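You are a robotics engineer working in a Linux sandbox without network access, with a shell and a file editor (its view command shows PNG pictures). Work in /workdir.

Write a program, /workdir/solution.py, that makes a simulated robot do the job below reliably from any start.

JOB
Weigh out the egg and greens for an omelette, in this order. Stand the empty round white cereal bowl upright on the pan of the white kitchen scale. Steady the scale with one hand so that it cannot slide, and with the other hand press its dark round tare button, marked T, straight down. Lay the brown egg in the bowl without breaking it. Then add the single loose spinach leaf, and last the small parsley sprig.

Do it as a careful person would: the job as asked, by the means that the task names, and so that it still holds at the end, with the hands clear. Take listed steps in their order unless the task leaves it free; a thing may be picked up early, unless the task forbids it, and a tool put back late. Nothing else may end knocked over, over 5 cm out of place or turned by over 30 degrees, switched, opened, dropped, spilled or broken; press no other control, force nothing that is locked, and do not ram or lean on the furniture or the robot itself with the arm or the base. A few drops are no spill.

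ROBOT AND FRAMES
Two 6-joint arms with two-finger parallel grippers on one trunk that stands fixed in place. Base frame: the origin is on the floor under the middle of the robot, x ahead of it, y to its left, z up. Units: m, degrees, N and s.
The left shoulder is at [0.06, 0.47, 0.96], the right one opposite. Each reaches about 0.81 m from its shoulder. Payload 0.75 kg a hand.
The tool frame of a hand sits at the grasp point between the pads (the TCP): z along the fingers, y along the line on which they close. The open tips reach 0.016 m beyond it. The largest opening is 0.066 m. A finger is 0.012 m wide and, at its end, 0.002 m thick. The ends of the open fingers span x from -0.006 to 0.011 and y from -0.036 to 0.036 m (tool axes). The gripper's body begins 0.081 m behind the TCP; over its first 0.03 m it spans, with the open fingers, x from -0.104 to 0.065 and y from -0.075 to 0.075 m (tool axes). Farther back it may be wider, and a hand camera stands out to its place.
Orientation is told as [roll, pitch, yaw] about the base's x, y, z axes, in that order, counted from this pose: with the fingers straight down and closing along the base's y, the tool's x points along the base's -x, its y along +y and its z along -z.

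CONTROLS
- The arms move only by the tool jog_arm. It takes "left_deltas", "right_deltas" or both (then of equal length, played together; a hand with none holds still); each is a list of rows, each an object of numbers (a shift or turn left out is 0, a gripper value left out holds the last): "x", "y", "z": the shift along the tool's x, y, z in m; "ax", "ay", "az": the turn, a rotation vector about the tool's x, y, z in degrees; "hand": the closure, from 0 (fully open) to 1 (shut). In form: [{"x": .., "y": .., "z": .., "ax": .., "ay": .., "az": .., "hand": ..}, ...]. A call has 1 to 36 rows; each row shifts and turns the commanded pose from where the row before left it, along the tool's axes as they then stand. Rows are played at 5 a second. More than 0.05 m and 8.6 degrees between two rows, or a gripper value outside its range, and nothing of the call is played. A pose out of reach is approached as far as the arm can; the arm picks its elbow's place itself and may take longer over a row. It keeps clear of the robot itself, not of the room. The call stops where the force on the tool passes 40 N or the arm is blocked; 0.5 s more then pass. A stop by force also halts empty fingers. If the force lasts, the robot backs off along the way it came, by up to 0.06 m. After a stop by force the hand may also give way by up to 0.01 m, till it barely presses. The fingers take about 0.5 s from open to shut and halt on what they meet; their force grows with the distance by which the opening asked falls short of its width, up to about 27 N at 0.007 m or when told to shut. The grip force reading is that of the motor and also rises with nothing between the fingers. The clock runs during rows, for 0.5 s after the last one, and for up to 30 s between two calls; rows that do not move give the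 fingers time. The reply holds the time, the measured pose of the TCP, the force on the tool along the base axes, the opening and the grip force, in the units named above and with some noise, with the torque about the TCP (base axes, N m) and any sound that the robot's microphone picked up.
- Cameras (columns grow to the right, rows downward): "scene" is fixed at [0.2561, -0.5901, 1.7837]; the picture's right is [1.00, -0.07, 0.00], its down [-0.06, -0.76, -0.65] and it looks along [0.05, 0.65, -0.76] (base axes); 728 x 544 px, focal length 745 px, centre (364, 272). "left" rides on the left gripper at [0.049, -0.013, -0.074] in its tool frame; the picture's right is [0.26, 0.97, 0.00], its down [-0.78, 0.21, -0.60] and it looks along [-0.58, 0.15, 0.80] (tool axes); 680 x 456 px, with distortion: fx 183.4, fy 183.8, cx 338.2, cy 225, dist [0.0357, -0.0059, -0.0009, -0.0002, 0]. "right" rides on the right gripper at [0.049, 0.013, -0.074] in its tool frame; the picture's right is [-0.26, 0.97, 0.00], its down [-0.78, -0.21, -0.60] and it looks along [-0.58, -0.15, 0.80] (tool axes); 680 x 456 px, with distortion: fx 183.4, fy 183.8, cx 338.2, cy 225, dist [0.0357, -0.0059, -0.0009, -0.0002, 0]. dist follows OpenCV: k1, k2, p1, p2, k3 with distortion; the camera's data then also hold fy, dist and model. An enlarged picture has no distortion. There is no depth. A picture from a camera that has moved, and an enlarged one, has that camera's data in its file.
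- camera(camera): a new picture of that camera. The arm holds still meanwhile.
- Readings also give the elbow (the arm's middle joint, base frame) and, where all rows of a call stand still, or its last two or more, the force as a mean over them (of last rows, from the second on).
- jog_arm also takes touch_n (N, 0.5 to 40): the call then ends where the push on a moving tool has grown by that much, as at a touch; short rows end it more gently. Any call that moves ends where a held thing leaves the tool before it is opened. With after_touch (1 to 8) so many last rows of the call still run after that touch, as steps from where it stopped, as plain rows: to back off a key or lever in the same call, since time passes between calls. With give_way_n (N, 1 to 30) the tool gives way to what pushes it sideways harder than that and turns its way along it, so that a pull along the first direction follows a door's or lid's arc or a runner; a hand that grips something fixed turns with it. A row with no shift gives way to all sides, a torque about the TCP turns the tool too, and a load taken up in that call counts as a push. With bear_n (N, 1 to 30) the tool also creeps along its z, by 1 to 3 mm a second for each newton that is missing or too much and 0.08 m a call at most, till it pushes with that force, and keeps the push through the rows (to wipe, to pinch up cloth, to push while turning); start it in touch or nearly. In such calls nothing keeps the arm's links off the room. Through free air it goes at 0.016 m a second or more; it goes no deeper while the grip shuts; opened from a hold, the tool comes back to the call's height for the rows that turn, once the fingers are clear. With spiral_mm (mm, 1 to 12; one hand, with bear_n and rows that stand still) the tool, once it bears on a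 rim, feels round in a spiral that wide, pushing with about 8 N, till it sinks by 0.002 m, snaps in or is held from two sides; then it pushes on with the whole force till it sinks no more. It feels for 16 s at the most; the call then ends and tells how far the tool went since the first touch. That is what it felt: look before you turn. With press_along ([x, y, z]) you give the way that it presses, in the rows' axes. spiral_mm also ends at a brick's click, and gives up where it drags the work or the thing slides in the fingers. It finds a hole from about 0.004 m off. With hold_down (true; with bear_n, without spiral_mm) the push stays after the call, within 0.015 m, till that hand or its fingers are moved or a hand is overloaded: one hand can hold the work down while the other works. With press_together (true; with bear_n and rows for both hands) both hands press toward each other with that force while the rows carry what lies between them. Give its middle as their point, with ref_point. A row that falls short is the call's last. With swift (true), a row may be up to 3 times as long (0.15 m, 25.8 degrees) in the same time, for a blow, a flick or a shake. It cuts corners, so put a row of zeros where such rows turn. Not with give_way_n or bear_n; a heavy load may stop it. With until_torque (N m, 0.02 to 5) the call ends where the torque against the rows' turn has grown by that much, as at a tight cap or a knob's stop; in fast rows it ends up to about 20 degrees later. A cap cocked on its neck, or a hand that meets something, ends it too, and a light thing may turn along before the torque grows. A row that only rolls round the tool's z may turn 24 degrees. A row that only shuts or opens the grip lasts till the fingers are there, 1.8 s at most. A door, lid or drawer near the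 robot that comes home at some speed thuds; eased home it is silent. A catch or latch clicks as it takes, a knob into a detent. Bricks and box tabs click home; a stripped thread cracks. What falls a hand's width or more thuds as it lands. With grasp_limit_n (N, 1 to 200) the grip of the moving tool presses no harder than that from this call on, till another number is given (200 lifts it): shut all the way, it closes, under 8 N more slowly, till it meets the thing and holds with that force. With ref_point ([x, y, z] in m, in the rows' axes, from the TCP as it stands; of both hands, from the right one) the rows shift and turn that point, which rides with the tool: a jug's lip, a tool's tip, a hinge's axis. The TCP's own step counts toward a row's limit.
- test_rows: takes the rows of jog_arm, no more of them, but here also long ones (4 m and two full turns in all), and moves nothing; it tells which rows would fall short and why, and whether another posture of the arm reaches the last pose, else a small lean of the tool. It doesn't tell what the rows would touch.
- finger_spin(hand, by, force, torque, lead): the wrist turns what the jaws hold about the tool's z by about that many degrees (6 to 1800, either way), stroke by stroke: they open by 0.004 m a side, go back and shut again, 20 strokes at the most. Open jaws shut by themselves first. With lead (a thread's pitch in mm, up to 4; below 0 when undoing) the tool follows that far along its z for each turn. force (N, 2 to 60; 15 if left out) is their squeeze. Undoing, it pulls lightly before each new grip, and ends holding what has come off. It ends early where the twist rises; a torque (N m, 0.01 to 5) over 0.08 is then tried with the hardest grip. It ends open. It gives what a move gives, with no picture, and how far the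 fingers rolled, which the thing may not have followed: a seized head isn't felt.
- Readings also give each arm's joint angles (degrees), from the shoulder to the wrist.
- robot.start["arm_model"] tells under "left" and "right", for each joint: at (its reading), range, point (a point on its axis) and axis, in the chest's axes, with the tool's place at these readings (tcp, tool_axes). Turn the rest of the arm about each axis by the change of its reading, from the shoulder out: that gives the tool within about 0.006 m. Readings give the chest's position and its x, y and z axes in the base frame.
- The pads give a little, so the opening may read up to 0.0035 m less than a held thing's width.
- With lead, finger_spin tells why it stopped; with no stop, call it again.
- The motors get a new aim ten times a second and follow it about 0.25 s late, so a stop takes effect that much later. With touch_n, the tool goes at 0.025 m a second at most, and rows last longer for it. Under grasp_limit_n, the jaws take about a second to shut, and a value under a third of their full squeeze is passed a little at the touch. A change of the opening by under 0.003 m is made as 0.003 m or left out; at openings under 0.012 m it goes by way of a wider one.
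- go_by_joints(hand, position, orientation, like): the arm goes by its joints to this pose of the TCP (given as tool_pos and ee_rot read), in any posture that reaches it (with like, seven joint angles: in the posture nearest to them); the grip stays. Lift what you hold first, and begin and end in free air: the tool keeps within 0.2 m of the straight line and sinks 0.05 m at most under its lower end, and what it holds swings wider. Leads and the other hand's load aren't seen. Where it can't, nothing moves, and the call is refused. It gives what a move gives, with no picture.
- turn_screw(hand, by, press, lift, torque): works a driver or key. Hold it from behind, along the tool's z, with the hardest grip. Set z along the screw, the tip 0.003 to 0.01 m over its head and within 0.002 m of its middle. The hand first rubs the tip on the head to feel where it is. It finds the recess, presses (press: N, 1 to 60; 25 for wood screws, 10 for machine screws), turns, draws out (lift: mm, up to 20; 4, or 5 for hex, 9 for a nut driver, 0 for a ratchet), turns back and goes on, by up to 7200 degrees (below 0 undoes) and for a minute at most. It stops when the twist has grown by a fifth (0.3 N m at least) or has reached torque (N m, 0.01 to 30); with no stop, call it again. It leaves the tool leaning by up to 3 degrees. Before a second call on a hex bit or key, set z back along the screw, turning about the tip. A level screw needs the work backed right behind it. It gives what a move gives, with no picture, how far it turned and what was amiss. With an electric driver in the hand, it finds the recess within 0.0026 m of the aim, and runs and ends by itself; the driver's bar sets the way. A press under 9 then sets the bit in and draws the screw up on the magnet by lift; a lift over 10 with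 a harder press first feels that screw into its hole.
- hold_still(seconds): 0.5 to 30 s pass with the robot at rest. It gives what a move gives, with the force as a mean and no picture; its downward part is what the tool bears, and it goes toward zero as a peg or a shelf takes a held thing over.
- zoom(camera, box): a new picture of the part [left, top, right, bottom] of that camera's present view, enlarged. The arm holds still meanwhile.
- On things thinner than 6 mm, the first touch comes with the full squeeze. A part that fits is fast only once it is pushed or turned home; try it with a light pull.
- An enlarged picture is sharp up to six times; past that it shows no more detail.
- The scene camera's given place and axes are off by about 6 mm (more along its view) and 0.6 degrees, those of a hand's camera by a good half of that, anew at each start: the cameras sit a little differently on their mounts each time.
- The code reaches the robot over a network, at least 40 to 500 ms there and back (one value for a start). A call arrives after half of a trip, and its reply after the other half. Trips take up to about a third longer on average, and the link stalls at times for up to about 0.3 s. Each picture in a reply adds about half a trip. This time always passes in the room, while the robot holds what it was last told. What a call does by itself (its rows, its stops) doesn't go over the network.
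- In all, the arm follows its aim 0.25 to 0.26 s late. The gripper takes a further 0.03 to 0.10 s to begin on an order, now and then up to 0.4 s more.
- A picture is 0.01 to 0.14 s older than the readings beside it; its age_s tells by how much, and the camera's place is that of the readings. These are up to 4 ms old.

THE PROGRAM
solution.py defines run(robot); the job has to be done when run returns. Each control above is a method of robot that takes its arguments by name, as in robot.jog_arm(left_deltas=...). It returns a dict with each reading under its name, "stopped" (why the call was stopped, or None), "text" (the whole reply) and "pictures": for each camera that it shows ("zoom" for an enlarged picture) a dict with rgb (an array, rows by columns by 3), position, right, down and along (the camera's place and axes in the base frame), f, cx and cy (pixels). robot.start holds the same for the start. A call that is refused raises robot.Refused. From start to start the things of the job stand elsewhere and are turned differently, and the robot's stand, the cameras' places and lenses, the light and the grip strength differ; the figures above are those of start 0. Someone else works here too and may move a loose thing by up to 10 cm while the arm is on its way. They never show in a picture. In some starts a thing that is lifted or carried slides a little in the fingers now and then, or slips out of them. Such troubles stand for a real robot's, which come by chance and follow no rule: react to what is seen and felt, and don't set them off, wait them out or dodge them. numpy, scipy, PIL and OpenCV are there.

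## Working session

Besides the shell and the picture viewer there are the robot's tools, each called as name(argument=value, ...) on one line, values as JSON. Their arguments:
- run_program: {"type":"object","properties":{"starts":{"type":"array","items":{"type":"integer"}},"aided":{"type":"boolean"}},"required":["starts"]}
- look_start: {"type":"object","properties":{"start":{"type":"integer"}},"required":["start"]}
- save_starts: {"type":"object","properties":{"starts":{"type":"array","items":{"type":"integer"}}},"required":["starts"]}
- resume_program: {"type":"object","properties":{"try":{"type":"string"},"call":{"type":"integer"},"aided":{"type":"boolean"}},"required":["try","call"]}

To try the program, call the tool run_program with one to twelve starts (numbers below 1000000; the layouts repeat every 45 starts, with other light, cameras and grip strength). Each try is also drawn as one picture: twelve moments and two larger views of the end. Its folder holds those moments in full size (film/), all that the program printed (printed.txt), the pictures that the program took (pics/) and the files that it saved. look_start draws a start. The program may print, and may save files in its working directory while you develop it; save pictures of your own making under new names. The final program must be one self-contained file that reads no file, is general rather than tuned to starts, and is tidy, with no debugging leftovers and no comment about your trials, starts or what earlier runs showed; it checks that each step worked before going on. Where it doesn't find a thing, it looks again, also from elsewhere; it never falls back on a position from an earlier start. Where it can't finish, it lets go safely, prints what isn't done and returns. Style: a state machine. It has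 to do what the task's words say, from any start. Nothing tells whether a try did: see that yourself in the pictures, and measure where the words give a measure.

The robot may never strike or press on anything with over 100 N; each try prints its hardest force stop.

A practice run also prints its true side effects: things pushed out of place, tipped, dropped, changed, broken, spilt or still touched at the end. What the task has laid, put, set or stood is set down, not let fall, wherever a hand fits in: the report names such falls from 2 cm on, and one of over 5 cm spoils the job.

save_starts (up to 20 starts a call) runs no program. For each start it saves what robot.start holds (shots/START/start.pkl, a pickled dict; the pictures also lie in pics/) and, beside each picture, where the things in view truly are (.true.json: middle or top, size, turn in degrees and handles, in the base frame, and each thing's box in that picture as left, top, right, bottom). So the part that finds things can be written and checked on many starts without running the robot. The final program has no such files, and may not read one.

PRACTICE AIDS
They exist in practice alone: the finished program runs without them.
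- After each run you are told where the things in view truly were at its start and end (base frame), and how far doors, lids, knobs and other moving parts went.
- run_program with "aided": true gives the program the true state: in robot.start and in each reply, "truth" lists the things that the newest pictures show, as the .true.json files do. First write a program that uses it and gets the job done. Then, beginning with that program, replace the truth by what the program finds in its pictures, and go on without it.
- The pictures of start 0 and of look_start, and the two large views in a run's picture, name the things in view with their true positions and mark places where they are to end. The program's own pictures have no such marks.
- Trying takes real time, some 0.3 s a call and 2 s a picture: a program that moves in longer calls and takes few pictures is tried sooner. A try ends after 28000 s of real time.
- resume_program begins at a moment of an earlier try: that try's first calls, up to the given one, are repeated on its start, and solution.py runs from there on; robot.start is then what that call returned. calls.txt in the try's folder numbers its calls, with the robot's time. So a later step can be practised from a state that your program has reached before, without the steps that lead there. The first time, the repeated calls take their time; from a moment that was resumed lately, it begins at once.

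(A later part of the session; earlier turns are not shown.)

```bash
            arm.glide(arm.over(grasp.pose, 0.006))
            if not arm.lower(0.02):
                raise Setback("the fingertips found nothing under the leaf")
            height = arm.pose.point[2] + 0.001
            grasp = replace(grasp, pose=Pose(at(grasp.pose.point, height), grasp.pose.axes))
            arm.rise(0.016)
            arm.glide(arm.over(grasp.pose, 0.007))
            arm.glide(arm.over(grasp.pose, 0.003))
        arm.glide(arm.over(grasp.pose, 0.0))
        trace("at grasp", (arm.pose.point - grasp.pose.point) * 1000)
        if arm.pose.point[2] > grasp.pose.point[2] + 0.006:
            raise Setback("something is in the fingers' way")
        arm.grip(FULL_SQUEEZE if thing == BOWL else thing.squeeze)
        low, high = (0.003, 0.02) if thing == BOWL else (grasp.detail - 0.02, grasp.opening - 0.005)
        if not low < arm.opening < high:
            raise Setback("the fingers did not get hold of it")
        if thing != BOWL:
            grasp = replace(grasp, detail=arm.opening)
        self.hold = Hold(grasp, self.load_of(grasp), arm.opening)
        arm.rise(0.035, 0.008)

    def holding(self):
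        return self.hold is not None and self.hold.grasp.arm.opening > 0.55 * self.hold.width

    def check_hold(self):
        if not self.holding():
            raise Setback("it slipped from the fingers")

    def place(self):
        """Carry the held thing to its place, look at that place once more and set the thing down."""
        thing, arm = self.step, self.hold.grasp.arm
        for _ in range(3):
            self.check_hold()
            goal = self.plan_delivery(self.hold.grasp)
            trace("goal", dev_say(goal))
            if not goal:
                raise Setback("its place is out of reach")
            into_bowl = thing != BOWL and not isinstance(goal.detail, Sighting)
            self.bring(arm, arm.over(goal.pose, 0.085 if into_bowl else 0.035))
            if not into_bowl:
                break
            bowl = self.bowl
            self.spot_bowl(arm.look(bowl, 0.13, bowl[2] + BOWL_HEIGHT), around(bowl, 0.11))
            if norm(self.bowl - bowl) < 0.012:
                goal = replace(goal, pose=goal.pose.shifted(self.bowl - bowl))
                break
        self.check_hold()
        self.set_down(goal.pose, goal.opening)
        if thing == BOWL:
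            self.bowl = goal.detail
        elif into_bowl:
            middle = goal.pose.carry(np.average(self.hold.load[:, :3], 0, self.hold.load[:, 3] ** 2))
            self.foods[thing] = self.foods[thing].moved(middle[:2], 0.0, self.bowl[2] + BOWL_FLOOR)
        else:
            self.foods[thing] = goal.detail
        self.hold = None
        self.tries[thing] += 1
        arm.rise(0.09 if into_bowl else HOVER)
        return State.LOOK if self.tries[thing] <= MOST_TRIES else State.LEAVE

    def set_down(self, pose, opening):
        arm = self.hold.grasp.arm
        arm.glide(arm.over(pose, 0.022), 0.012)
        arm.glide(arm.over(pose, 0.010), 0.008)
        beyond = {BOWL: 0.015, EGG: 0.008}.get(self.step, 0.0)
        landed = arm.lower(arm.pose.point[2] - pose.point[2] + beyond)
        trace("landed", landed, (arm.pose.point - pose.point) * 1000)
        arm.set_opening(opening)

    def tare(self):
        """Hold the scale down by its casing with one hand and press the button with the other."""
        press = plan_tare(self.arms, self.room())
        trace("tare", dev_say(press), press and dev_say(press.detail))
        if not press:
            raise Setback("the hands do not reach the button and the casing together")
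        steady, presser, holder = press.detail, press.arm, press.detail.arm

        self.bring(holder, holder.over(steady.pose, 0.05), 0.0)
        holder.glide(holder.over(steady.pose, 0.02))
        holder.glide(holder.over(steady.pose, 0.008))
        if not holder.lower(0.018):
            raise Setback("the steadying hand did not meet the scale")
        trace("steady", (holder.pose.point - steady.pose.point) * 1000)

        beside = self.room().also(arm_balls(holder, holder.pose))
        travel(presser, presser.over(press.pose, 0.06), beside, opening=FULL_OPENING / 2)
        button = find_button(presser.look(self.scale.place(BUTTON), 0.06), self.scale)
        trace("button", None if button is None else (button - self.scale.place(BUTTON)) * 1000)
        pose = press.pose if button is None else press.pose.shifted(at(button - self.scale.place(BUTTON), 0.0))
        presser.glide(presser.over(pose, 0.022), opening=0.0)
        presser.glide(presser.over(pose, 0.008))
        presser.lower(0.02, 0.003, until="click")
        for _ in range(3):
            if "click" not in presser.heard:
                presser.lower(0.004, 0.004, until="click")
        clicked = "click" in presser.heard
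        trace("pressed", clicked, (presser.pose.point - pose.point) * 1000)
        presser.rise(0.05)
        holder.rise(0.05)
        travel(presser, presser.home, self.room().also(arm_balls(holder, holder.pose)))

        display = at(self.scale.place(DISPLAY), SCALE_TOP)
        view = self.view_from_above(holder, display, 0.24, 0.07)
        length = text_length(view, self.scale)
        if not (clicked if length is None else length < ZERO_TEXT_LENGTH):
            raise Setback("the scale does not show zero")
        self.done.add(TARE)
        return State.NEXT

    def recover(self):
        """Get the hands free after a setback, and go on from what is then the case."""
        if self.holding():
            self.hold.grasp.arm.rise(0.02)
            return State.PLACE
        self.free_hands()
        if self.hull is None or any(len(arm.sightings) < 2 for arm in self.arms):
            return State.SURVEY
        return State.NEXT

    def free_hands(self):
        if self.hold:
            arm, self.hold = self.hold.grasp.arm, None
            arm.set_opening(self.hold_opening(arm))
        for arm in self.arms:
            if arm.pose.point[2] < 1.0:
                arm.rise(1.01 - arm.pose.point[2])
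        if self.step == TARE:
            for arm in self.arms:
                travel(arm, arm.home, self.room().also(arm_balls(self.other(arm), self.other(arm).pose)))

    def hold_opening(self, arm):
        return min(arm.opening + 0.02, FULL_OPENING)

    def leave(self):
        """Put back what is still held and take the hands away."""
        try:
            if self.holding():
                grasp = self.hold.grasp
                self.bring(grasp.arm, grasp.arm.over(grasp.pose, 0.035))
                self.set_down(grasp.pose, grasp.opening)
            self.free_hands()
            self.send_home(*self.arms)
        except (Setback, self.robot.Refused) as setback:
            print(f"While taking the hands away: {setback}.")
        return State.END


def run(robot):
    Job(robot).run()
EOF
cat >> src/05_dev.py <<'EOF'
def dev_say(c):
    if c.arm is None: return "none %.1f" % c.cost
    z = c.pose.axes[:, 2]; q = np.degrees(c.arm.joints_for(c.pose))
    return "%s cost %.1f lean %.0f L %.3f roll %.0f at %s open %.3f %s" % (c.arm.side, c.cost, np.degrees(np.arccos(min(1, -z[2]))), norm(c.pose.point - HAND * z - c.arm.shoulder), q[5], c.pose.point, c.opening, "RELAY" if isinstance(c.detail, Sighting) else c.detail if not isinstance(c.detail, Choice) else "")
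EOF
python3 build.py
```

```text
built 1724 lines
```

run_program(starts=[5], aided=true)

```text
start 5: the program ran to its end; ended at 440 s after 188 calls; force stops 0; side effects: none; picture: runs/014_start5/film.png
truly, at the start (base frame, m): cereal bowl middle [0.433, 0.142, 0.934], turned -8.0 degrees; kitchen scale pan top [0.459, -0.065, 0.918], turned -91.0 degrees; kitchen scale middle [0.441, -0.065, 0.909], turned -91.0 degrees; kitchen scale tare button middle [0.354, -0.119, 0.919], slid to -0.0 (shut 0.0, open 0.002); egg middle [0.425, -0.261, 0.919], turned -101.0 degrees; spinach leaf middle [0.327, -0.252, 0.904], turned 106.0 degrees; parsley sprig middle [0.286, 0.12, 0.921], turned -67.0 degrees; top right island drawer middle [0.477, -0.03, 0.779], slid to 0.0 (shut 0.0, open 0.475)
truly, at the end (base frame, m): cereal bowl middle [0.466, -0.072, 0.952], turned -22.0 degrees; kitchen scale pan top [0.459, -0.065, 0.918], turned -91.0 degrees; kitchen scale middle [0.441, -0.065, 0.909], turned -91.0 degrees; kitchen scale tare button middle [0.354, -0.119, 0.919], slid to -0.0 (shut 0.0, open 0.002); egg middle [0.465, -0.075, 0.945], turned -49.0 degrees; spinach leaf middle [0.481, -0.1, 0.941], turned 29.0 degrees; parsley sprig middle [0.286, 0.12, 0.921], turned -67.0 degrees; china garlic spoon middle [0.585, 0.595, 0.916], turned -59.0 degrees; square dinner plate middle [0.659, 0.402, 0.914], turned -83.0 degrees; china salt spoon middle [0.636, 0.619, 0.916], turned -57.0 degrees; mushroom slice middle [0.659, 0.686, 0.955], turned -180.0 degrees; mushroom slice middle [0.667, 0.684, 0.962], turned -27.0 degrees
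truly, parts that move: kitchen scale tare button slides from 0 (shut) to 2 (open) mm: -0 at the start, -0 to 1.1 on the way, -0 at the end; top right island drawer slides from 0 (shut) to 475 (open) mm: 0 at the start, 0 to 0 on the way, 0 at the end; dial turns from 0 (shut) to 355 (open) degrees: 0 at the start, 0 to 0 on the way, 0 at the end; second right island drawer slides from 0 (shut) to 475 (open) mm: 0 at the start, 0 to 0 on the way, 0 at the end
While laying the egg in the bowl: the right arm was stopped.
While laying the egg in the bowl: the right arm was stopped.
While adding the parsley sprig: the right arm was stopped.
While adding the parsley sprig: the right arm was stopped.
While adding the parsley sprig: the right arm was stopped.
While adding the parsley sprig: the right arm was stopped.
While adding the parsley sprig: the right arm was stopped.
While adding the parsley sprig: the right arm was stopped.
While adding the parsley sprig: the right arm was stopped.
While adding the parsley sprig: the right arm was stopped.
Not done: adding the parsley sprig.
```

```bash
cd /workdir && wc -l src/*.py && cat src/00_head.py src/05_dev.py src/20_arm.py
```

```text
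  149 src/00_head.py
   35 src/05_dev.py
  469 src/10_vision.py
  274 src/20_arm.py
  362 src/30_plan.py
  439 src/40_job.py
 1728 total
"""Weigh out an egg, a spinach leaf and a parsley sprig in a tared bowl.

The scene camera finds the things. Each arm is calibrated against the scale with its own camera,
which then guides every grasp. A state machine works through the steps and checks each of them.
Lengths are in metres and angles in radians unless a name says otherwise.
"""
from dataclasses import dataclass, replace
from enum import Enum, auto
from functools import lru_cache
from itertools import product

import cv2
import numpy as np
from scipy import ndimage
from scipy.optimize import least_squares
from scipy.spatial import ConvexHull
from scipy.spatial.distance import cdist
from scipy.spatial.transform import Rotation

# ---------------------------------------------------------------- the things

COUNTER = 0.900
WORK_AREA = np.array([[0.17, -0.52], [0.74, 0.56]])

SCALE_TOP = COUNTER + 0.018
SCALE_HALF = np.array([0.110, 0.085])
SCALE_SLAB = 0.0058
# Places on the scale's face: u runs from its middle toward the display, v toward the button's side.
PAN = np.array([-0.018, 0.0])
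PAN_HALF = np.array([0.070, 0.073])
BUTTON = np.array([0.0865, 0.055])
BUTTON_RADIUS = 0.009
BUTTON_TOP = SCALE_TOP + 0.003
DISPLAY = np.array([0.087, 0.0])
DISPLAY_HALF = np.array([0.012, 0.030])

BOWL_HEIGHT = 0.068
RIM_RADIUS = 0.073
FOOT_RADIUS = 0.030
BOWL_FLOOR = 0.008
# The middle of the bowl's wall as radius and height above the foot, from the floor to the rim.
BOWL_WALL = np.array([[0.0, 0.0045], [0.030, 0.0045], [0.039, 0.010], [0.050, 0.019], [0.060, 0.0295],
                      [0.066, 0.040], [0.070, 0.052], [0.073, 0.065]])
WALL_HALF = 0.0035


@dataclass(frozen=True)
class Food:
    name: str
    middle: float        # height of its middle over what it lies on
    half_height: float
    area: float          # as seen from above
    bite: float          # how far the fingertips reach past its middle
    squeeze: float       # N
    turn_cost: float     # of gripping it a radian off square
    tilt_cost: float     # of one fingertip standing a radian higher than the other
    grips: tuple         # where along its longer side it may be taken


EGG = Food("egg", 0.020, 0.021, 0.00178, 0.012, 8.0, 1.6, 12.0, (0.0,))
SPINACH = Food("spinach leaf", 0.005, 0.004, 0.00165, 0.003, 3.0, 12.0, 200.0, (0.0,))
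PARSLEY = Food("parsley sprig", 0.019, 0.015, 0.00190, 0.013, 3.0, 4.0, 15.0,
               (-0.024, -0.016, -0.008, 0.0, 0.008, 0.016, 0.024))
FOODS = (EGG, SPINACH, PARSLEY)

# ---------------------------------------------------------------- the robot

SHOULDERS = {"left": np.array([0.06, 0.47, 0.96]), "right": np.array([0.06, -0.47, 0.96])}
SHOULDER, ELBOW, PITCH = 1, 2, 4
UPPER_ARM = np.array([0.06, 0.0, 0.30])
FOREARM = 0.30
HAND = 0.20
TIP = 0.016
TIP_MIDDLE = 0.0025
TIP_HALF_WIDTH = 0.006
FULL_OPENING = 0.066
FULL_SQUEEZE = 200.0
CAMERA = np.array([0.049, 0.0, -0.074])
FINGERS_DOWN = np.diag([-1.0, 1.0, -1.0])

# ---------------------------------------------------------------- geometry

UP = np.array([0.0, 0.0, 1.0])


def rot_x(angle):
    c, s = np.cos(angle), np.sin(angle)
    return np.array([[1.0, 0.0, 0.0], [0.0, c, -s], [0.0, s, c]])


def rot_y(angle):
    c, s = np.cos(angle), np.sin(angle)
    return np.array([[c, 0.0, s], [0.0, 1.0, 0.0], [-s, 0.0, c]])


def rot_z(angle):
    c, s = np.cos(angle), np.sin(angle)
    return np.array([[c, -s, 0.0], [s, c, 0.0], [0.0, 0.0, 1.0]])


def turn(vector):
    return Rotation.from_rotvec(vector).as_matrix()


def turn_of(matrix):
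    return Rotation.from_matrix(matrix).as_rotvec()


def heading(angle):
    return np.stack([np.cos(angle), np.sin(angle)], -1)


def bearing(vector):
    return np.arctan2(vector[1], vector[0])


def wrap(angle):
    return (angle + np.pi) % (2 * np.pi) - np.pi


def at(xy, z):
    """The point or points xy at height z."""
    xy = np.asarray(xy, float)[..., :2]
    return np.concatenate([xy, np.broadcast_to(z, xy.shape[:-1])[..., None]], -1)


def norm(vector):
    return np.linalg.norm(vector, axis=-1)


def degrees(low, high, step):
    """Angles from low to high degrees, in radians."""
    return np.radians(np.arange(low, high + step / 2, step))


def rings(*radii, count=8):
    """The origin and points on circles about it."""
    spokes = heading(np.arange(count) * 2 * np.pi / count)
    return np.vstack([np.zeros((1, 2))] + [radius * spokes for radius in radii])


def closure(opening):
    return float(np.clip(1 - opening / FULL_OPENING, 0, 1))


class Setback(Exception):
    """A step did not go as planned."""


import pickle as _pickle
np.set_printoptions(suppress=True, linewidth=220, precision=4)
_LOG = []
TRACE_FILE = "log.txt"
def trace(*items):
    def show(v):
        if isinstance(v, (float, np.floating)): return "%.4f" % v
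        return str(v)
    line = " ".join(show(v) for v in items)
    if TRACE_FILE is None: print(line)
    elif TRACE_FILE:
        with open(TRACE_FILE, "a") as f: f.write(line + "\n")


_COUNT = [0]
def dev_keep(view):
    _COUNT[0] += 1
    name = "v%03d" % _COUNT[0]
    if TRACE_FILE:
        cv2.imwrite(name + ".jpg", view.rgb[..., ::-1], [cv2.IMWRITE_JPEG_QUALITY, 95])
        _pickle.dump({k: v for k, v in vars(view).items() if k != "rgb"}, open(name + ".pkl", "wb"))
    return name
_WATCH = [None]
def dev_note(arm, reply):
    for t in reply.get("truth", []):
        if t["name"] == _WATCH[0]:
            return "| %s tilt %s" % (t["centre"], t["tilt"])
    return ""
def dev_watch(name):
    _WATCH[0] = name
    return name
def dev_say(c):
    if c.arm is None: return "none %.1f" % c.cost
    z = c.pose.axes[:, 2]; q = np.degrees(c.arm.joints_for(c.pose))
    return "%s cost %.1f lean %.0f L %.3f roll %.0f at %s open %.3f %s" % (c.arm.side, c.cost, np.degrees(np.arccos(min(1, -z[2]))), norm(c.pose.point - HAND * z - c.arm.shoulder), q[5], c.pose.point, c.opening, "RELAY" if isinstance(c.detail, Sighting) else c.detail if not isinstance(c.detail, Choice) else "")
# ---------------------------------------------------------------- kinematics

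@dataclass
class Pose:
    point: np.ndarray
    axes: np.ndarray

    def shifted(self, vector):
        return Pose(self.point + vector, self.axes)

    def carry(self, local):
        return self.point + np.asarray(local) @ self.axes.T

    def local(self, points):
        return (np.asarray(points) - self.point) @ self.axes

    def toward(self, other, share):
        return Pose(self.point + share * (other.point - self.point),
                    self.axes @ turn(share * turn_of(self.axes.T @ other.axes)))

    def gap(self, other):
        return norm(other.point - self.point), norm(turn_of(self.axes.T @ other.axes))


def read_pose(reply, side):
    turned = Rotation.from_euler("xyz", reply[f"{side}_ee_rot"], degrees=True).as_matrix()
    return Pose(np.array(reply[f"{side}_tool_pos"]), turned @ FINGERS_DOWN)


def arm_points(side, joints):
    """Elbow, wrist and the tool's pose."""
    waist = rot_z(joints[0])
    elbow = SHOULDERS[side] + waist @ rot_y(joints[SHOULDER]) @ UPPER_ARM
    forearm = waist @ rot_y(joints[SHOULDER] + joints[ELBOW])
    wrist = elbow + FOREARM * forearm[:, 2]
    axes = forearm @ rot_z(joints[3]) @ rot_y(joints[PITCH]) @ rot_z(joints[5])
    return elbow, wrist, Pose(wrist + HAND * axes[:, 2], axes)


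def forward(side, joints):
    return arm_points(side, joints)[2]


def inverse(side, pose):
    """Joints with the elbow up; a pose out of reach gives the stretched arm."""
    wrist = pose.point - HAND * pose.axes[:, 2] - SHOULDERS[side]
    upper, kink = norm(UPPER_ARM), np.arctan2(UPPER_ARM[0], UPPER_ARM[2])
    bend = np.arccos(np.clip((wrist @ wrist - upper ** 2 - FOREARM ** 2) / (2 * upper * FOREARM), -1, 1))
    waist = bearing(wrist)
    shoulder = (np.arctan2(norm(wrist[:2]), wrist[2]) - kink
                - np.arctan2(FOREARM * np.sin(bend), upper + FOREARM * np.cos(bend)))
    rest = (rot_z(waist) @ rot_y(shoulder + bend + kink)).T @ pose.axes
    return np.array([waist, shoulder, bend + kink, np.arctan2(rest[1, 2], rest[0, 2]),
                     np.arccos(np.clip(rest[2, 2], -1, 1)), np.arctan2(rest[2, 1], -rest[2, 0])])


def tool_axes(facing, lean=0.0, lean_toward=None):
    """Fingers down with the camera looking toward the bearing facing, then their tips swung out by lean."""
    toward = facing if lean_toward is None else lean_toward
    return rot_z(toward) @ rot_y(-lean) @ rot_z(facing - toward) @ FINGERS_DOWN


# ---------------------------------------------------------------- an arm

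class Arm:
    """Moves one arm in true coordinates: corrects its readings and takes up its joints' friction.

    Things are approached and left by the shoulder alone. At the counter's height that is a
    vertical move, and no other joint has to turn round on the way.
    """

    # How far a command must lead each joint to move it.
    DRAG = np.radians([0.15, 1.0, 0.35, 0.2, 0.25, 0.2])
    JOINT_LOW = np.radians([-150, -85, 25, -150, 15, -168])
    JOINT_HIGH = np.radians([150, 66, 160, 150, 123, 168])
    # With a straighter elbow, the friction of shoulder and elbow together reads like a collision.
    STRETCHED = np.radians(49)

    def __init__(self, robot, side):
        self.robot, self.side, self.shoulder = robot, side, SHOULDERS[side]
        self.offsets, self.shift, self.mount = np.zeros(6), np.zeros(3), None
        self.sightings = []
        self.drag, self.lead = self.DRAG.copy(), np.zeros(6)
        self.take(robot.start)
        self.home = inverse(side, Pose(self.shoulder + [0.26, 0.0, 0.19], FINGERS_DOWN))

    def take(self, reply):
        self.read = read_pose(reply, self.side)
        self.joints = inverse(self.side, self.read)
        self.opening = reply[f"{self.side}_opening"]
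        self.heard = str(reply.get("heard", ""))

    @property
    def pose(self):
        return self.pose_at(self.joints)

    def pose_at(self, joints):
        return forward(self.side, joints + self.offsets).shifted(self.shift)

    def joints_for(self, pose):
        return inverse(self.side, pose.shifted(-self.shift)) - self.offsets

    def reaches(self, pose):
        joints = self.joints_for(pose)
        return bool(np.all((joints > self.JOINT_LOW) & (joints < self.JOINT_HIGH)))

    def outward(self, xy):
        return bearing(xy[:2] - self.shoulder[:2])

    def distance(self, xy):
        return norm(np.asarray(xy)[..., :2] - self.shoulder[:2])

    def raised(self, joints, height):
        return joints - np.eye(6)[SHOULDER] * height / self.distance(self.pose_at(joints).point)

    def over(self, pose, height):
        return self.raised(self.joints_for(pose), height)

    def folded(self, joints):
        """Joint positions that lead from these to an unstretched arm, by the shoulder and then by the elbow."""
        bend = self.STRETCHED - joints[ELBOW]
        if bend < np.radians(1):
            return [joints]
        corner = joints - bend / 2 * (np.eye(6)[SHOULDER] - np.eye(6)[PITCH])
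        return [joints, corner, corner + bend * (np.eye(6)[ELBOW] - np.eye(6)[PITCH])]

    def viewpoint(self, target, distance, lean=0.0, swerve=0.0):
        """Joints with which the camera sees the target from the distance, as steeply as the arm can."""
        toward = self.outward(target) + swerve
        sight = CAMERA + distance * rot_y(np.radians(-7))[:, 2]
        for lean in np.arange(lean, np.radians(62), np.radians(3)):
            axes = tool_axes(toward, lean)
            joints = self.joints_for(Pose(target - axes @ sight, axes))
            if joints[ELBOW] > self.STRETCHED and joints[PITCH] < self.JOINT_HIGH[PITCH]:
                break
        return self.folded(joints)[-1]

    # ---- moving

    def jog(self, rows, **options):
        for first in range(0, len(rows), 36):
            reply = self.robot.jog_arm(**{f"{self.side}_deltas": rows[first:first + 36]}, **options)
            self.take(reply)
            trace("  jog", self.side, reply["time"], len(rows), self.pose.point, "L %.3f" % norm(arm_points(self.side, self.joints)[1] - self.shoulder), "F %.0f" % norm(reply[self.side + "_wrist_force"]), reply[self.side + "_wrist_force"][2], "o", self.opening, self.heard, "STOP " + reply["stopped"][:230] if reply["stopped"] else "", dev_note(self, reply))
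            if reply["stopped"]:
                self.lead = np.zeros(6)
                raise Setback(f"the {self.side} arm was stopped")

    def follow(self, path, opening=None, **options):
        """Go through the joint positions, one for each row, with the command leading them as needed."""
        joints, rows, before = self.joints, [], self.lead / self.drag
        command = forward(self.side, joints + self.lead)
        for target in path:
            self.lead = np.clip(self.lead + 4 * (target - joints), -self.drag, self.drag)
            if target[ELBOW] < self.STRETCHED:
                pair = [SHOULDER, ELBOW]
                self.lead[pair] *= np.abs(target - joints)[pair] > 1e-4
            joints, goal = target, forward(self.side, target + self.lead)
            distance, angle = command.gap(goal)
            for left in range(int(max(distance / 0.048, angle / np.radians(8.4))) + 1, 0, -1):
                after = command.toward(goal, 1 / left)
                numbers = [*command.local(after.point), *np.degrees(turn_of(command.axes.T @ after.axes))]
                rows.append(dict(zip(("x", "y", "z", "ax", "ay", "az"), map(float, numbers))))
                command = after
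        if opening is not None:
            rows[0]["hand"] = closure(opening)
        self.jog(rows, **options)
        # What a joint falls short by after it has turned round tells its drag.
        after = self.lead / self.drag
        lesson = (np.abs(after - before) > 1.9) * after * (joints - self.joints)
        self.drag = np.clip(self.drag + 0.3 * lesson, 0.5 * self.DRAG, 1.6 * self.DRAG)
        self.lead = after * self.drag
        trace("     miss", np.degrees(joints - self.joints).round(2), "drag", np.degrees(self.drag).round(2), after.round(1))

    def paced(self, corners, step):
        """Joint positions for the rows of a way through the corners that begins and ends gently."""
        poses = [self.pose_at(joints) for joints in corners]
        gaps = np.array([a.gap(b) for a, b in zip(poses, poses[1:])])
        rows = np.r_[0.0, np.cumsum(np.max(gaps / [step, np.radians(250 * step)], 1) + 1e-9)]
        shares = np.linspace(0, 1, int(rows[-1]) + 3)[1:]
        shares += 0.4 * (shares ** 2 * (3 - 2 * shares) - shares)
        return list(np.array([np.interp(shares * rows[-1], rows, joint) for joint in np.transpose(corners)]).T)

    def glide(self, joints, step=0.015, **options):
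        self.follow(self.paced([self.joints, joints], step), **options)

    def rise(self, height, step=0.012):
        self.glide(self.raised(self.joints, height), step)

    def lower(self, depth, stride=0.004, until=None):
        """Feel down by at most depth; tell whether something has stopped the hand, which then presses on it."""
        end, lags = self.pose.point[2] - depth, [0.0]
        while self.pose.point[2] > end + 0.001 and len(lags) < 2 + 2 * depth / stride:
            height = self.pose.point[2]
            drop = min(stride, height - end)
            self.follow([self.raised(self.joints, -drop)])
            lags.append(drop - (height - self.pose.point[2]))
            if sum(lags[-2:]) > 0.003 or (until and until in self.heard):
                self.lead += self.raised(self.joints, -sum(lags[-2:])) - self.joints
                return True
        return False

    def set_opening(self, opening):
        self.jog([{"hand": closure(opening)}, {}])

    def grip(self, force):
        """Shut the fingers and wait for them to come to rest."""
        self.jog([{"hand": 1.0}, {}], grasp_limit_n=force)
        for _ in range(5):
            opening = self.opening
            self.jog([{}])
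            if opening - self.opening < 0.0005:
                break

    # ---- seeing

    def raw_view(self, points):
        """A picture by the hand's camera, enlarged to the points if they are in view."""
        lens, first = View(self.robot.start["pictures"][self.side]), read_pose(self.robot.start, self.side)
        lens.position = self.read.carry(first.local(lens.position))
        lens.axes = lens.axes @ first.axes @ self.read.axes.T
        box = self.corrected(lens).box(points)
        if box is None:
            return View(self.robot.camera(camera=self.side)["pictures"][self.side])
        return View(self.robot.zoom(camera=self.side, box=box)["pictures"]["zoom"])

    def corrected(self, view):
        pose = self.pose
        view.position = pose.carry(self.read.local(view.position) + (0.0 if self.mount is None else self.mount))
        view.axes = view.axes @ self.read.axes @ pose.axes.T
        return view

    def look(self, xy, reach, z=SCALE_TOP):
        view = self.corrected(self.raw_view(at(xy[:2] + reach * heading(degrees(0, 330, 30)), z)))
        trace("  look", self.side, dev_keep(view))
        return view

    # ---- calibration

    def measure_mount(self):
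        """Find where the camera sits from how it sees the open fingertips."""
        around_tips = self.pose.carry([[x, y, TIP] for x in (-0.02, 0.03) for y in (-0.06, 0.06)])
        self.mount = find_mount(self.raw_view(around_tips), self.read.point, self.read.axes, self.opening)
        trace("mount", self.side, self.mount)
        if self.mount is not None:
            self.sightings = []

    def calibrate(self, scale, bowl):
        """Learn the joints' offsets from one more look at the scale."""
        view = self.look(scale.xy, 0.16 if self.sightings else 0.19)
        seen, covariance, score = sight_scale(view, scale, bowl)
        trace("sight", self.side, score, (seen[:3] - np.r_[scale.xy, SCALE_TOP]) * 1000, np.degrees(seen[3:]))
        if score < 0.5:
            return
        pose = self.pose
        floor = np.diag([0.001] * 3 + [np.radians(0.25)] * 3) ** 2
        sightings = self.sightings + [(self.joints, pose.local(seen[:3]), pose.axes.T @ turn(seen[3:]),
                                       at(scale.xy, SCALE_TOP), np.linalg.inv(np.linalg.cholesky(covariance + floor)))]
        working = inverse(self.side, Pose(self.shoulder + [0.45, 0.0, 0.0], FINGERS_DOWN))

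        def residuals(values):
            offsets, shift = values[:6], at(values[6:], 0.0)
            # However far the joints are off, the fingertips mostly are so by millimetres only.
            drift = forward(self.side, working + offsets).point - forward(self.side, working).point
            misses = [offsets / np.radians(4), shift[:2] / 0.012, drift / 0.012]
            for joints, point, axes, middle, weight in sightings:
                hand = forward(self.side, joints + offsets).shifted(shift)
                misses.append(weight @ np.r_[hand.carry(point) - middle, turn_of(hand.axes @ axes)])
            return np.concatenate(misses)

        result = least_squares(residuals, np.r_[self.offsets, self.shift[:2]], x_scale=0.01)
        trace("calibrate", self.side, 2 * result.cost, np.degrees(result.x[:6]).round(1), result.x[6:] * 1000)
        if 2 * result.cost < 30 + 15 * len(sightings):
            self.offsets, self.shift, self.sightings = result.x[:6], at(result.x[6:], 0.0), sightings
```

```bash
cd /workdir && cat src/40_job.py
```

```text
# ---------------------------------------------------------------- the job

class State(Enum):
    SURVEY = auto()
    CALIBRATE = auto()
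    NEXT = auto()
    LOOK = auto()
    PICK = auto()
    PLACE = auto()
    TARE = auto()
    RECOVER = auto()
    LEAVE = auto()
    END = auto()


BOWL, TARE = "bowl", "tare"
STEPS = {BOWL: "standing the bowl on the scale", TARE: "taring the scale", EGG: "laying the egg in the bowl",
         SPINACH: "adding the spinach leaf", PARSLEY: "adding the parsley sprig"}
HOVER = 0.075
MOST_TRIES = 8
ZERO_TEXT_LENGTH = 0.036


@dataclass
class Hold:
    grasp: Choice
    load: np.ndarray    # the held thing as balls in tool axes
    width: float        # the opening when it was taken


class Job:
    def __init__(self, robot):
        self.robot = robot
        self.arms = Arm(robot, "left"), Arm(robot, "right")
        self.scale = self.bowl = self.hull = None
        self.foods = {}
        self.done, self.step = set(), BOWL
        self.tries = dict.fromkeys(STEPS, 0)
        self.active, self.hold = None, None

    def run(self):
        handlers = {State.SURVEY: self.survey, State.CALIBRATE: self.calibrate, State.NEXT: self.next_step,
                    State.LOOK: self.look, State.PICK: self.pick, State.PLACE: self.place, State.TARE: self.tare,
                    State.RECOVER: self.recover, State.LEAVE: self.leave}
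        state = State.SURVEY
        while state is not State.END:
            trace("=====", state.name, dev_watch(getattr(self.step, "name", "cereal bowl")))
            try:
                state = handlers[state]()
            except (Setback, self.robot.Refused) as setback:
                print(f"While {STEPS[self.step]}: {setback}.")
                trace("SETBACK", setback)
                self.tries[self.step] += 1
                state = State.RECOVER if self.tries[self.step] < MOST_TRIES else State.LEAVE
        missing = [text for step, text in STEPS.items() if step not in self.done]
        print("Not done: " + "; ".join(missing) + "." if missing else "All done.")

    # ---- what is known

    def other(self, arm):
        return self.arms[arm is self.arms[0]]

    def room(self, without=None):
        balls = [seen.balls for food, seen in self.foods.items() if food is not without]
        return Room(self.scale, None if without == BOWL else self.bowl, np.vstack(balls + [np.zeros((0, 4))]))

    def floor_at(self, xy):
        return SCALE_TOP if np.all(np.abs(self.scale.local(xy)) < SCALE_HALF) else COUNTER

    def bowl_on_pan(self):
        return self.bowl is not None and norm(self.scale.local(self.bowl) - PAN) < 0.038

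    def in_bowl(self, food):
        return food in self.foods and self.foods[food].floor not in (COUNTER, SCALE_TOP)

    def spot_scale(self, view, area):
        found = find_scale(view, area, self.bowl)
        trace("scale", found)
        if found and found[1] > 0.4:
            self.scale = found[0]
        return bool(found and found[1] > 0.4)

    def spot_bowl(self, view, area):
        """Note the bowl's place if the view shows it; tell whether it does."""
        finds = [(find_bowl(view, area, floor), floor) for floor in (COUNTER, SCALE_TOP)]
        finds = [(found[1], at(found[0], floor)) for found, floor in finds if found and self.floor_at(found[0]) == floor]
        strength, foot = max(finds, key=lambda find: find[0], default=(0.0, None))
        trace("bowl", finds)
        if strength > 0.35:
            self.bowl = foot
        return strength > 0.35

    def spot_food(self, view, food, area):
        """Note the food's place if the view shows it; tell whether it does."""
        step = max(0.0007, np.max(area[1] - area[0]) / 900)
        seen = find_food(view, food, area, COUNTER, step)
        if seen:
            point = at(seen.xy, COUNTER + food.middle)
            floor = self.floor_at(view.slide(point, SCALE_TOP + food.middle))
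            if self.bowl is not None and norm(view.slide(point, self.bowl[2] + BOWL_HEIGHT)[:2] - self.bowl[:2]) < RIM_RADIUS:
                floor = self.bowl[2] + BOWL_FLOOR + (0.0 if food is EGG else 0.008)
            if floor != COUNTER:
                seen = find_food(view, food, around(view.slide(point, floor + food.middle), 0.07), floor, 0.0007)
        trace("food", food.name, seen and (seen.xy, round(np.degrees(seen.angle)), round(seen.length, 3), round(seen.width, 3), seen.whole, seen.floor))
        if seen:
            self.foods[food] = seen
        return seen is not None

    def spot(self, view, thing, area):
        return self.spot_bowl(view, area) if thing == BOWL else self.spot_food(view, thing, area)

    def where(self, thing):
        if thing == BOWL:
            return None if self.bowl is None else self.bowl + 0.05 * UP
        return at(self.foods[thing].xy, self.foods[thing].floor) if thing in self.foods else None

    def scene_view(self):
        self.send_home(*self.arms)
        lens = View(self.robot.start["pictures"]["scene"])
        box = lens.box(at(list(product(*WORK_AREA.T)), SCALE_TOP))
        view = View(self.robot.zoom(camera="scene", box=box)["pictures"]["zoom"])
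        trace("  look scene", dev_keep(view))
        return view

    # ---- moving

    def send_home(self, *arms):
        for arm in arms:
            if norm(arm.joints - arm.home) > np.radians(8):
                if self.scale is None:
                    arm.glide(arm.home, 0.028)
                else:
                    travel(arm, arm.home, self.room())

    def bring(self, arm, joints, opening=None):
        """Take the arm, with what it holds, to the joint position while the other one keeps away."""
        self.send_home(self.other(arm))
        self.active = arm
        if self.hold:
            travel(arm, joints, self.room(self.step), self.hold.load, step=0.018)
        else:
            travel(arm, joints, self.room(), opening=opening)

    def view_from_above(self, arm, target, distance, reach, **stance):
        self.bring(arm, arm.viewpoint(target, distance, **stance), FULL_OPENING)
        return arm.look(target, reach, target[2])

    def nearest(self, xy):
        return min(self.arms, key=lambda arm: arm.distance(xy) - 0.08 * (arm is self.active))

    # ---- states

    def survey(self):
        """Find the things with the scene camera."""
        first = not any(self.tries.values())
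        view = View(self.robot.start["pictures"]["scene"]) if first else self.scene_view()
        self.bowl = None
        if not self.spot_scale(view, WORK_AREA):
            raise Setback("the scale is not in sight")
        for thing in (BOWL, *FOODS):
            self.spot(view, thing, WORK_AREA)
        # The counter is convex, so it holds everything between the things that lie on it.
        places = [self.where(thing) for thing in (BOWL, *FOODS)]
        self.hull = ConvexHull([point[:2] for point in [*self.scale.corners(), *places] if point is not None])
        return State.CALIBRATE

    def calibrate(self):
        """Let each hand look at the scale until two looks agree on how its readings are off."""
        looks = ((0.36, 24, 0), (0.27, 0, 0), (0.31, 10, 20), (0.31, 10, -20), (0.40, 15, 0))
        for arm in self.arms[::-1]:
            for distance, lean, swerve in looks:
                if len(arm.sightings) >= 2:
                    break
                if arm.mount is None and not arm.sightings:
                    arm.measure_mount()
                target = at(self.scale.xy, SCALE_TOP)
                self.bring(arm, arm.viewpoint(target, distance, np.radians(lean), np.radians(swerve)), FULL_OPENING)
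                if arm.mount is None:
                    arm.measure_mount()
                arm.calibrate(self.scale, self.bowl)
            if len(arm.sightings) < 2:
                arm.sightings = []
                raise Setback(f"the {arm.side} hand did not see the scale where it was expected")
        return State.NEXT

    def next_step(self):
        if not self.bowl_on_pan():
            self.done.discard(BOWL)
        for self.step in STEPS:
            if self.step not in self.done:
                return State.TARE if self.step == TARE else State.LOOK
        return State.LEAVE

    def views_of(self, thing):
        """Views that may show the thing and the areas to search in them, the likeliest first."""
        place = self.where(thing)
        if place is not None:
            arm = self.nearest(place)
            yield self.view_from_above(arm, place, 0.23, 0.15), around(place, 0.13)
            yield self.view_from_above(arm, place, 0.34, 0.24), around(place, 0.22)
        yield self.scene_view(), WORK_AREA
        for arm, y in product(self.arms, (0.0, 0.25)):
            target = np.array([0.44, np.sign(arm.shoulder[1]) * y, COUNTER])
            yield self.view_from_above(arm, target, 0.38, 0.3), WORK_AREA

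    def look(self):
        """Find the thing of the present step, and see whether it is where it belongs."""
        thing = self.step
        for view, area in self.views_of(thing):
            if self.bowl_on_pan():
                self.spot_scale(view, around(self.scale.place(BUTTON), 0.03))
                if thing != BOWL and np.all(view.shows(self.bowl, 40)):
                    self.spot_bowl(view, around(self.bowl, 0.03))
            if self.spot(view, thing, area):
                break
        else:
            self.tries[thing] += 2
            raise Setback("it is not in sight")
        if not (self.bowl_on_pan() if thing == BOWL else self.in_bowl(thing)):
            return State.PICK
        if thing is SPINACH:
            self.spot_food(view, EGG, around(self.bowl, 0.13))
        self.done.add(thing)
        return State.NEXT

    def plan_grasp(self, arm):
        if self.step == BOWL:
            return plan_rim(arm, self.room(), self.bowl[None], np.zeros(1), RIM_LEAN)
        return plan_food_grasp(arm, self.room(self.step), self.step, self.foods[self.step])

    def load_of(self, grasp):
        if self.step == BOWL:
            level = rim_pose(grasp.arm, np.zeros(3), 0.0, RIM_LEAN + RIM_SAG)
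            return in_hand(level, bowl_balls(np.zeros(3)))
        return in_hand(grasp.pose, self.foods[self.step].balls)

    def plan_delivery(self, grasp):
        """Where the arm sets down what it takes with the grasp: at its goal, or for the other arm."""
        thing, giver, taker, room = self.step, grasp.arm, self.other(grasp.arm), self.room(self.step)

        def to_goal(arm):
            if thing == BOWL:
                return plan_bowl_on_pan(arm, self.arms, room, self.foods.values())
            return plan_release(arm, room, thing, self.load_of(grasp), min(grasp.detail + 0.010, FULL_OPENING))

        direct = to_goal(giver)
        if direct.cost < RELAY_COST:
            return direct
        onward = to_goal(taker).cost + RELAY_COST
        if onward >= min(direct.cost, WORST_COST):
            return direct
        if thing == BOWL:
            relay = plan_bowl_relay(giver, taker, room, self.hull)
        else:
            relay = plan_food_relay(grasp, taker, room, thing, self.foods[thing], self.hull)
        return cheapest([direct, replace(relay, cost=relay.cost + onward)])

    def pick(self):
        """Take the thing with the arm that has the easier way, looking again from just above it."""
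        thing = self.step
        grasps = [grasp for grasp in map(self.plan_grasp, self.arms) if grasp]
        grasp = cheapest([replace(grasp, cost=grasp.cost + self.plan_delivery(grasp).cost) for grasp in grasps])
        trace("grasp", dev_say(grasp))
        if not grasp:
            raise Setback("no arm reaches both it and its place")
        arm = grasp.arm
        for _ in range(4):
            self.bring(arm, arm.over(grasp.pose, HOVER), FULL_OPENING)
            place, before = self.where(thing), self.foods.get(thing)
            if not self.spot(arm.look(place, 0.14 if thing == BOWL else 0.09, place[2]), thing, around(place, 0.09)):
                raise Setback("it is no longer where it was")
            seen = self.foods.get(thing)
            if seen and norm(seen.xy - before.xy) < 0.008 and len(before.balls) > len(seen.balls):
                # From close by a finger may hide the stalk.
                self.foods[thing] = replace(seen, balls=before.moved(seen.xy, 0.0, seen.floor).balls)
            hovered, grasp = grasp, self.plan_grasp(arm)
            trace("grasp", dev_say(grasp))
            if not grasp:
                raise Setback("there is no room for the hand")
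            if norm(self.where(thing) - place) < 0.015 and hovered.pose.gap(grasp.pose)[1] < 0.4 and (not seen or seen.whole):
                break
        self.close_on(grasp)
        return State.PLACE

    def close_on(self, grasp):
        thing, arm = self.step, grasp.arm
        arm.glide(arm.over(grasp.pose, 0.05), opening=grasp.opening)
        arm.glide(arm.over(grasp.pose, 0.012), 0.008, touch_n=12)
        if thing is SPINACH:
            # The leaf is so flat that the fingertips must all but touch what it lies on.
            arm.glide(arm.over(grasp.pose, 0.006))
            if not arm.lower(0.02):
                raise Setback("the fingertips found nothing under the leaf")
            height = arm.pose.point[2] + 0.001
            grasp = replace(grasp, pose=Pose(at(grasp.pose.point, height), grasp.pose.axes))
            arm.rise(0.016)
            arm.glide(arm.over(grasp.pose, 0.007))
            arm.glide(arm.over(grasp.pose, 0.003))
        arm.glide(arm.over(grasp.pose, 0.0))
        trace("at grasp", (arm.pose.point - grasp.pose.point) * 1000)
        if arm.pose.point[2] > grasp.pose.point[2] + 0.006:
            raise Setback("something is in the fingers' way")
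        arm.grip(FULL_SQUEEZE if thing == BOWL else thing.squeeze)
        low, high = (0.003, 0.02) if thing == BOWL else (grasp.detail - 0.02, grasp.opening - 0.005)
        if not low < arm.opening < high:
            raise Setback("the fingers did not get hold of it")
        if thing != BOWL:
            grasp = replace(grasp, detail=arm.opening)
        self.hold = Hold(grasp, self.load_of(grasp), arm.opening)
        arm.rise(0.035, 0.008)

    def holding(self):
        return self.hold is not None and self.hold.grasp.arm.opening > 0.55 * self.hold.width

    def check_hold(self):
        if not self.holding():
            raise Setback("it slipped from the fingers")

    def place(self):
        """Carry the held thing to its place, look at that place once more and set the thing down."""
        thing, arm = self.step, self.hold.grasp.arm
        for _ in range(3):
            self.check_hold()
            goal = self.plan_delivery(self.hold.grasp)
            trace("goal", dev_say(goal))
            if not goal:
                raise Setback("its place is out of reach")
            into_bowl = thing != BOWL and not isinstance(goal.detail, Sighting)
            self.bring(arm, arm.over(goal.pose, 0.085 if into_bowl else 0.035))
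            if not into_bowl:
                break
            bowl = self.bowl
            self.spot_bowl(arm.look(bowl, 0.13, bowl[2] + BOWL_HEIGHT), around(bowl, 0.11))
            if norm(self.bowl - bowl) < 0.012:
                goal = replace(goal, pose=goal.pose.shifted(self.bowl - bowl))
                break
        self.check_hold()
        self.set_down(goal.pose, goal.opening)
        if thing == BOWL:
            self.bowl = goal.detail
        elif into_bowl:
            middle = goal.pose.carry(np.average(self.hold.load[:, :3], 0, self.hold.load[:, 3] ** 2))
            self.foods[thing] = self.foods[thing].moved(middle[:2], 0.0, self.bowl[2] + BOWL_FLOOR)
        else:
            self.foods[thing] = goal.detail
        self.hold = None
        self.tries[thing] += 1
        arm.rise(0.09 if into_bowl else HOVER)
        return State.LOOK if self.tries[thing] <= MOST_TRIES else State.LEAVE

    def set_down(self, pose, opening):
        arm = self.hold.grasp.arm
        arm.glide(arm.over(pose, 0.022), 0.012)
        arm.glide(arm.over(pose, 0.010), 0.008)
        beyond = {BOWL: 0.015, EGG: 0.008}.get(self.step, 0.0)
        landed = arm.lower(arm.pose.point[2] - pose.point[2] + beyond)
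        trace("landed", landed, (arm.pose.point - pose.point) * 1000)
        arm.set_opening(opening)

    def tare(self):
        """Hold the scale down by its casing with one hand and press the button with the other."""
        press = plan_tare(self.arms, self.room())
        trace("tare", dev_say(press), press and dev_say(press.detail))
        if not press:
            raise Setback("the hands do not reach the button and the casing together")
        steady, presser, holder = press.detail, press.arm, press.detail.arm

        self.bring(holder, holder.over(steady.pose, 0.05), 0.0)
        holder.glide(holder.over(steady.pose, 0.02))
        holder.glide(holder.over(steady.pose, 0.008))
        if not holder.lower(0.018):
            raise Setback("the steadying hand did not meet the scale")
        trace("steady", (holder.pose.point - steady.pose.point) * 1000)

        beside = self.room().also(arm_balls(holder, holder.pose))
        travel(presser, presser.over(press.pose, 0.06), beside, opening=FULL_OPENING / 2)
        button = find_button(presser.look(self.scale.place(BUTTON), 0.06), self.scale)
        trace("button", None if button is None else (button - self.scale.place(BUTTON)) * 1000)
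        pose = press.pose if button is None else press.pose.shifted(at(button - self.scale.place(BUTTON), 0.0))
        presser.glide(presser.over(pose, 0.022), opening=0.0)
        presser.glide(presser.over(pose, 0.008))
        presser.lower(0.02, 0.003, until="click")
        for _ in range(3):
            if "click" not in presser.heard:
                presser.lower(0.004, 0.004, until="click")
        clicked = "click" in presser.heard
        trace("pressed", clicked, (presser.pose.point - pose.point) * 1000)
        presser.rise(0.05)
        holder.rise(0.05)
        travel(presser, presser.home, self.room().also(arm_balls(holder, holder.pose)))

        display = at(self.scale.place(DISPLAY), SCALE_TOP)
        view = self.view_from_above(holder, display, 0.24, 0.07)
        length = text_length(view, self.scale)
        if not (clicked if length is None else length < ZERO_TEXT_LENGTH):
            raise Setback("the scale does not show zero")
        self.done.add(TARE)
        return State.NEXT

    def recover(self):
        """Get the hands free after a setback, and go on from what is then the case."""
        if self.holding():
            self.hold.grasp.arm.rise(0.02)
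            return State.PLACE
        self.free_hands()
        if self.hull is None or any(len(arm.sightings) < 2 for arm in self.arms):
            return State.SURVEY
        return State.NEXT

    def free_hands(self):
        if self.hold:
            arm, self.hold = self.hold.grasp.arm, None
            arm.set_opening(self.hold_opening(arm))
        for arm in self.arms:
            if arm.pose.point[2] < 1.0:
                arm.rise(1.01 - arm.pose.point[2])
        if self.step == TARE:
            for arm in self.arms:
                travel(arm, arm.home, self.room().also(arm_balls(self.other(arm), self.other(arm).pose)))

    def hold_opening(self, arm):
        return min(arm.opening + 0.02, FULL_OPENING)

    def leave(self):
        """Put back what is still held and take the hands away."""
        try:
            if self.holding():
                grasp = self.hold.grasp
                self.bring(grasp.arm, grasp.arm.over(grasp.pose, 0.035))
                self.set_down(grasp.pose, grasp.opening)
            self.free_hands()
            self.send_home(*self.arms)
        except (Setback, self.robot.Refused) as setback:
            print(f"While taking the hands away: {setback}.")
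        return State.END


def run(robot):
    Job(robot).run()
```

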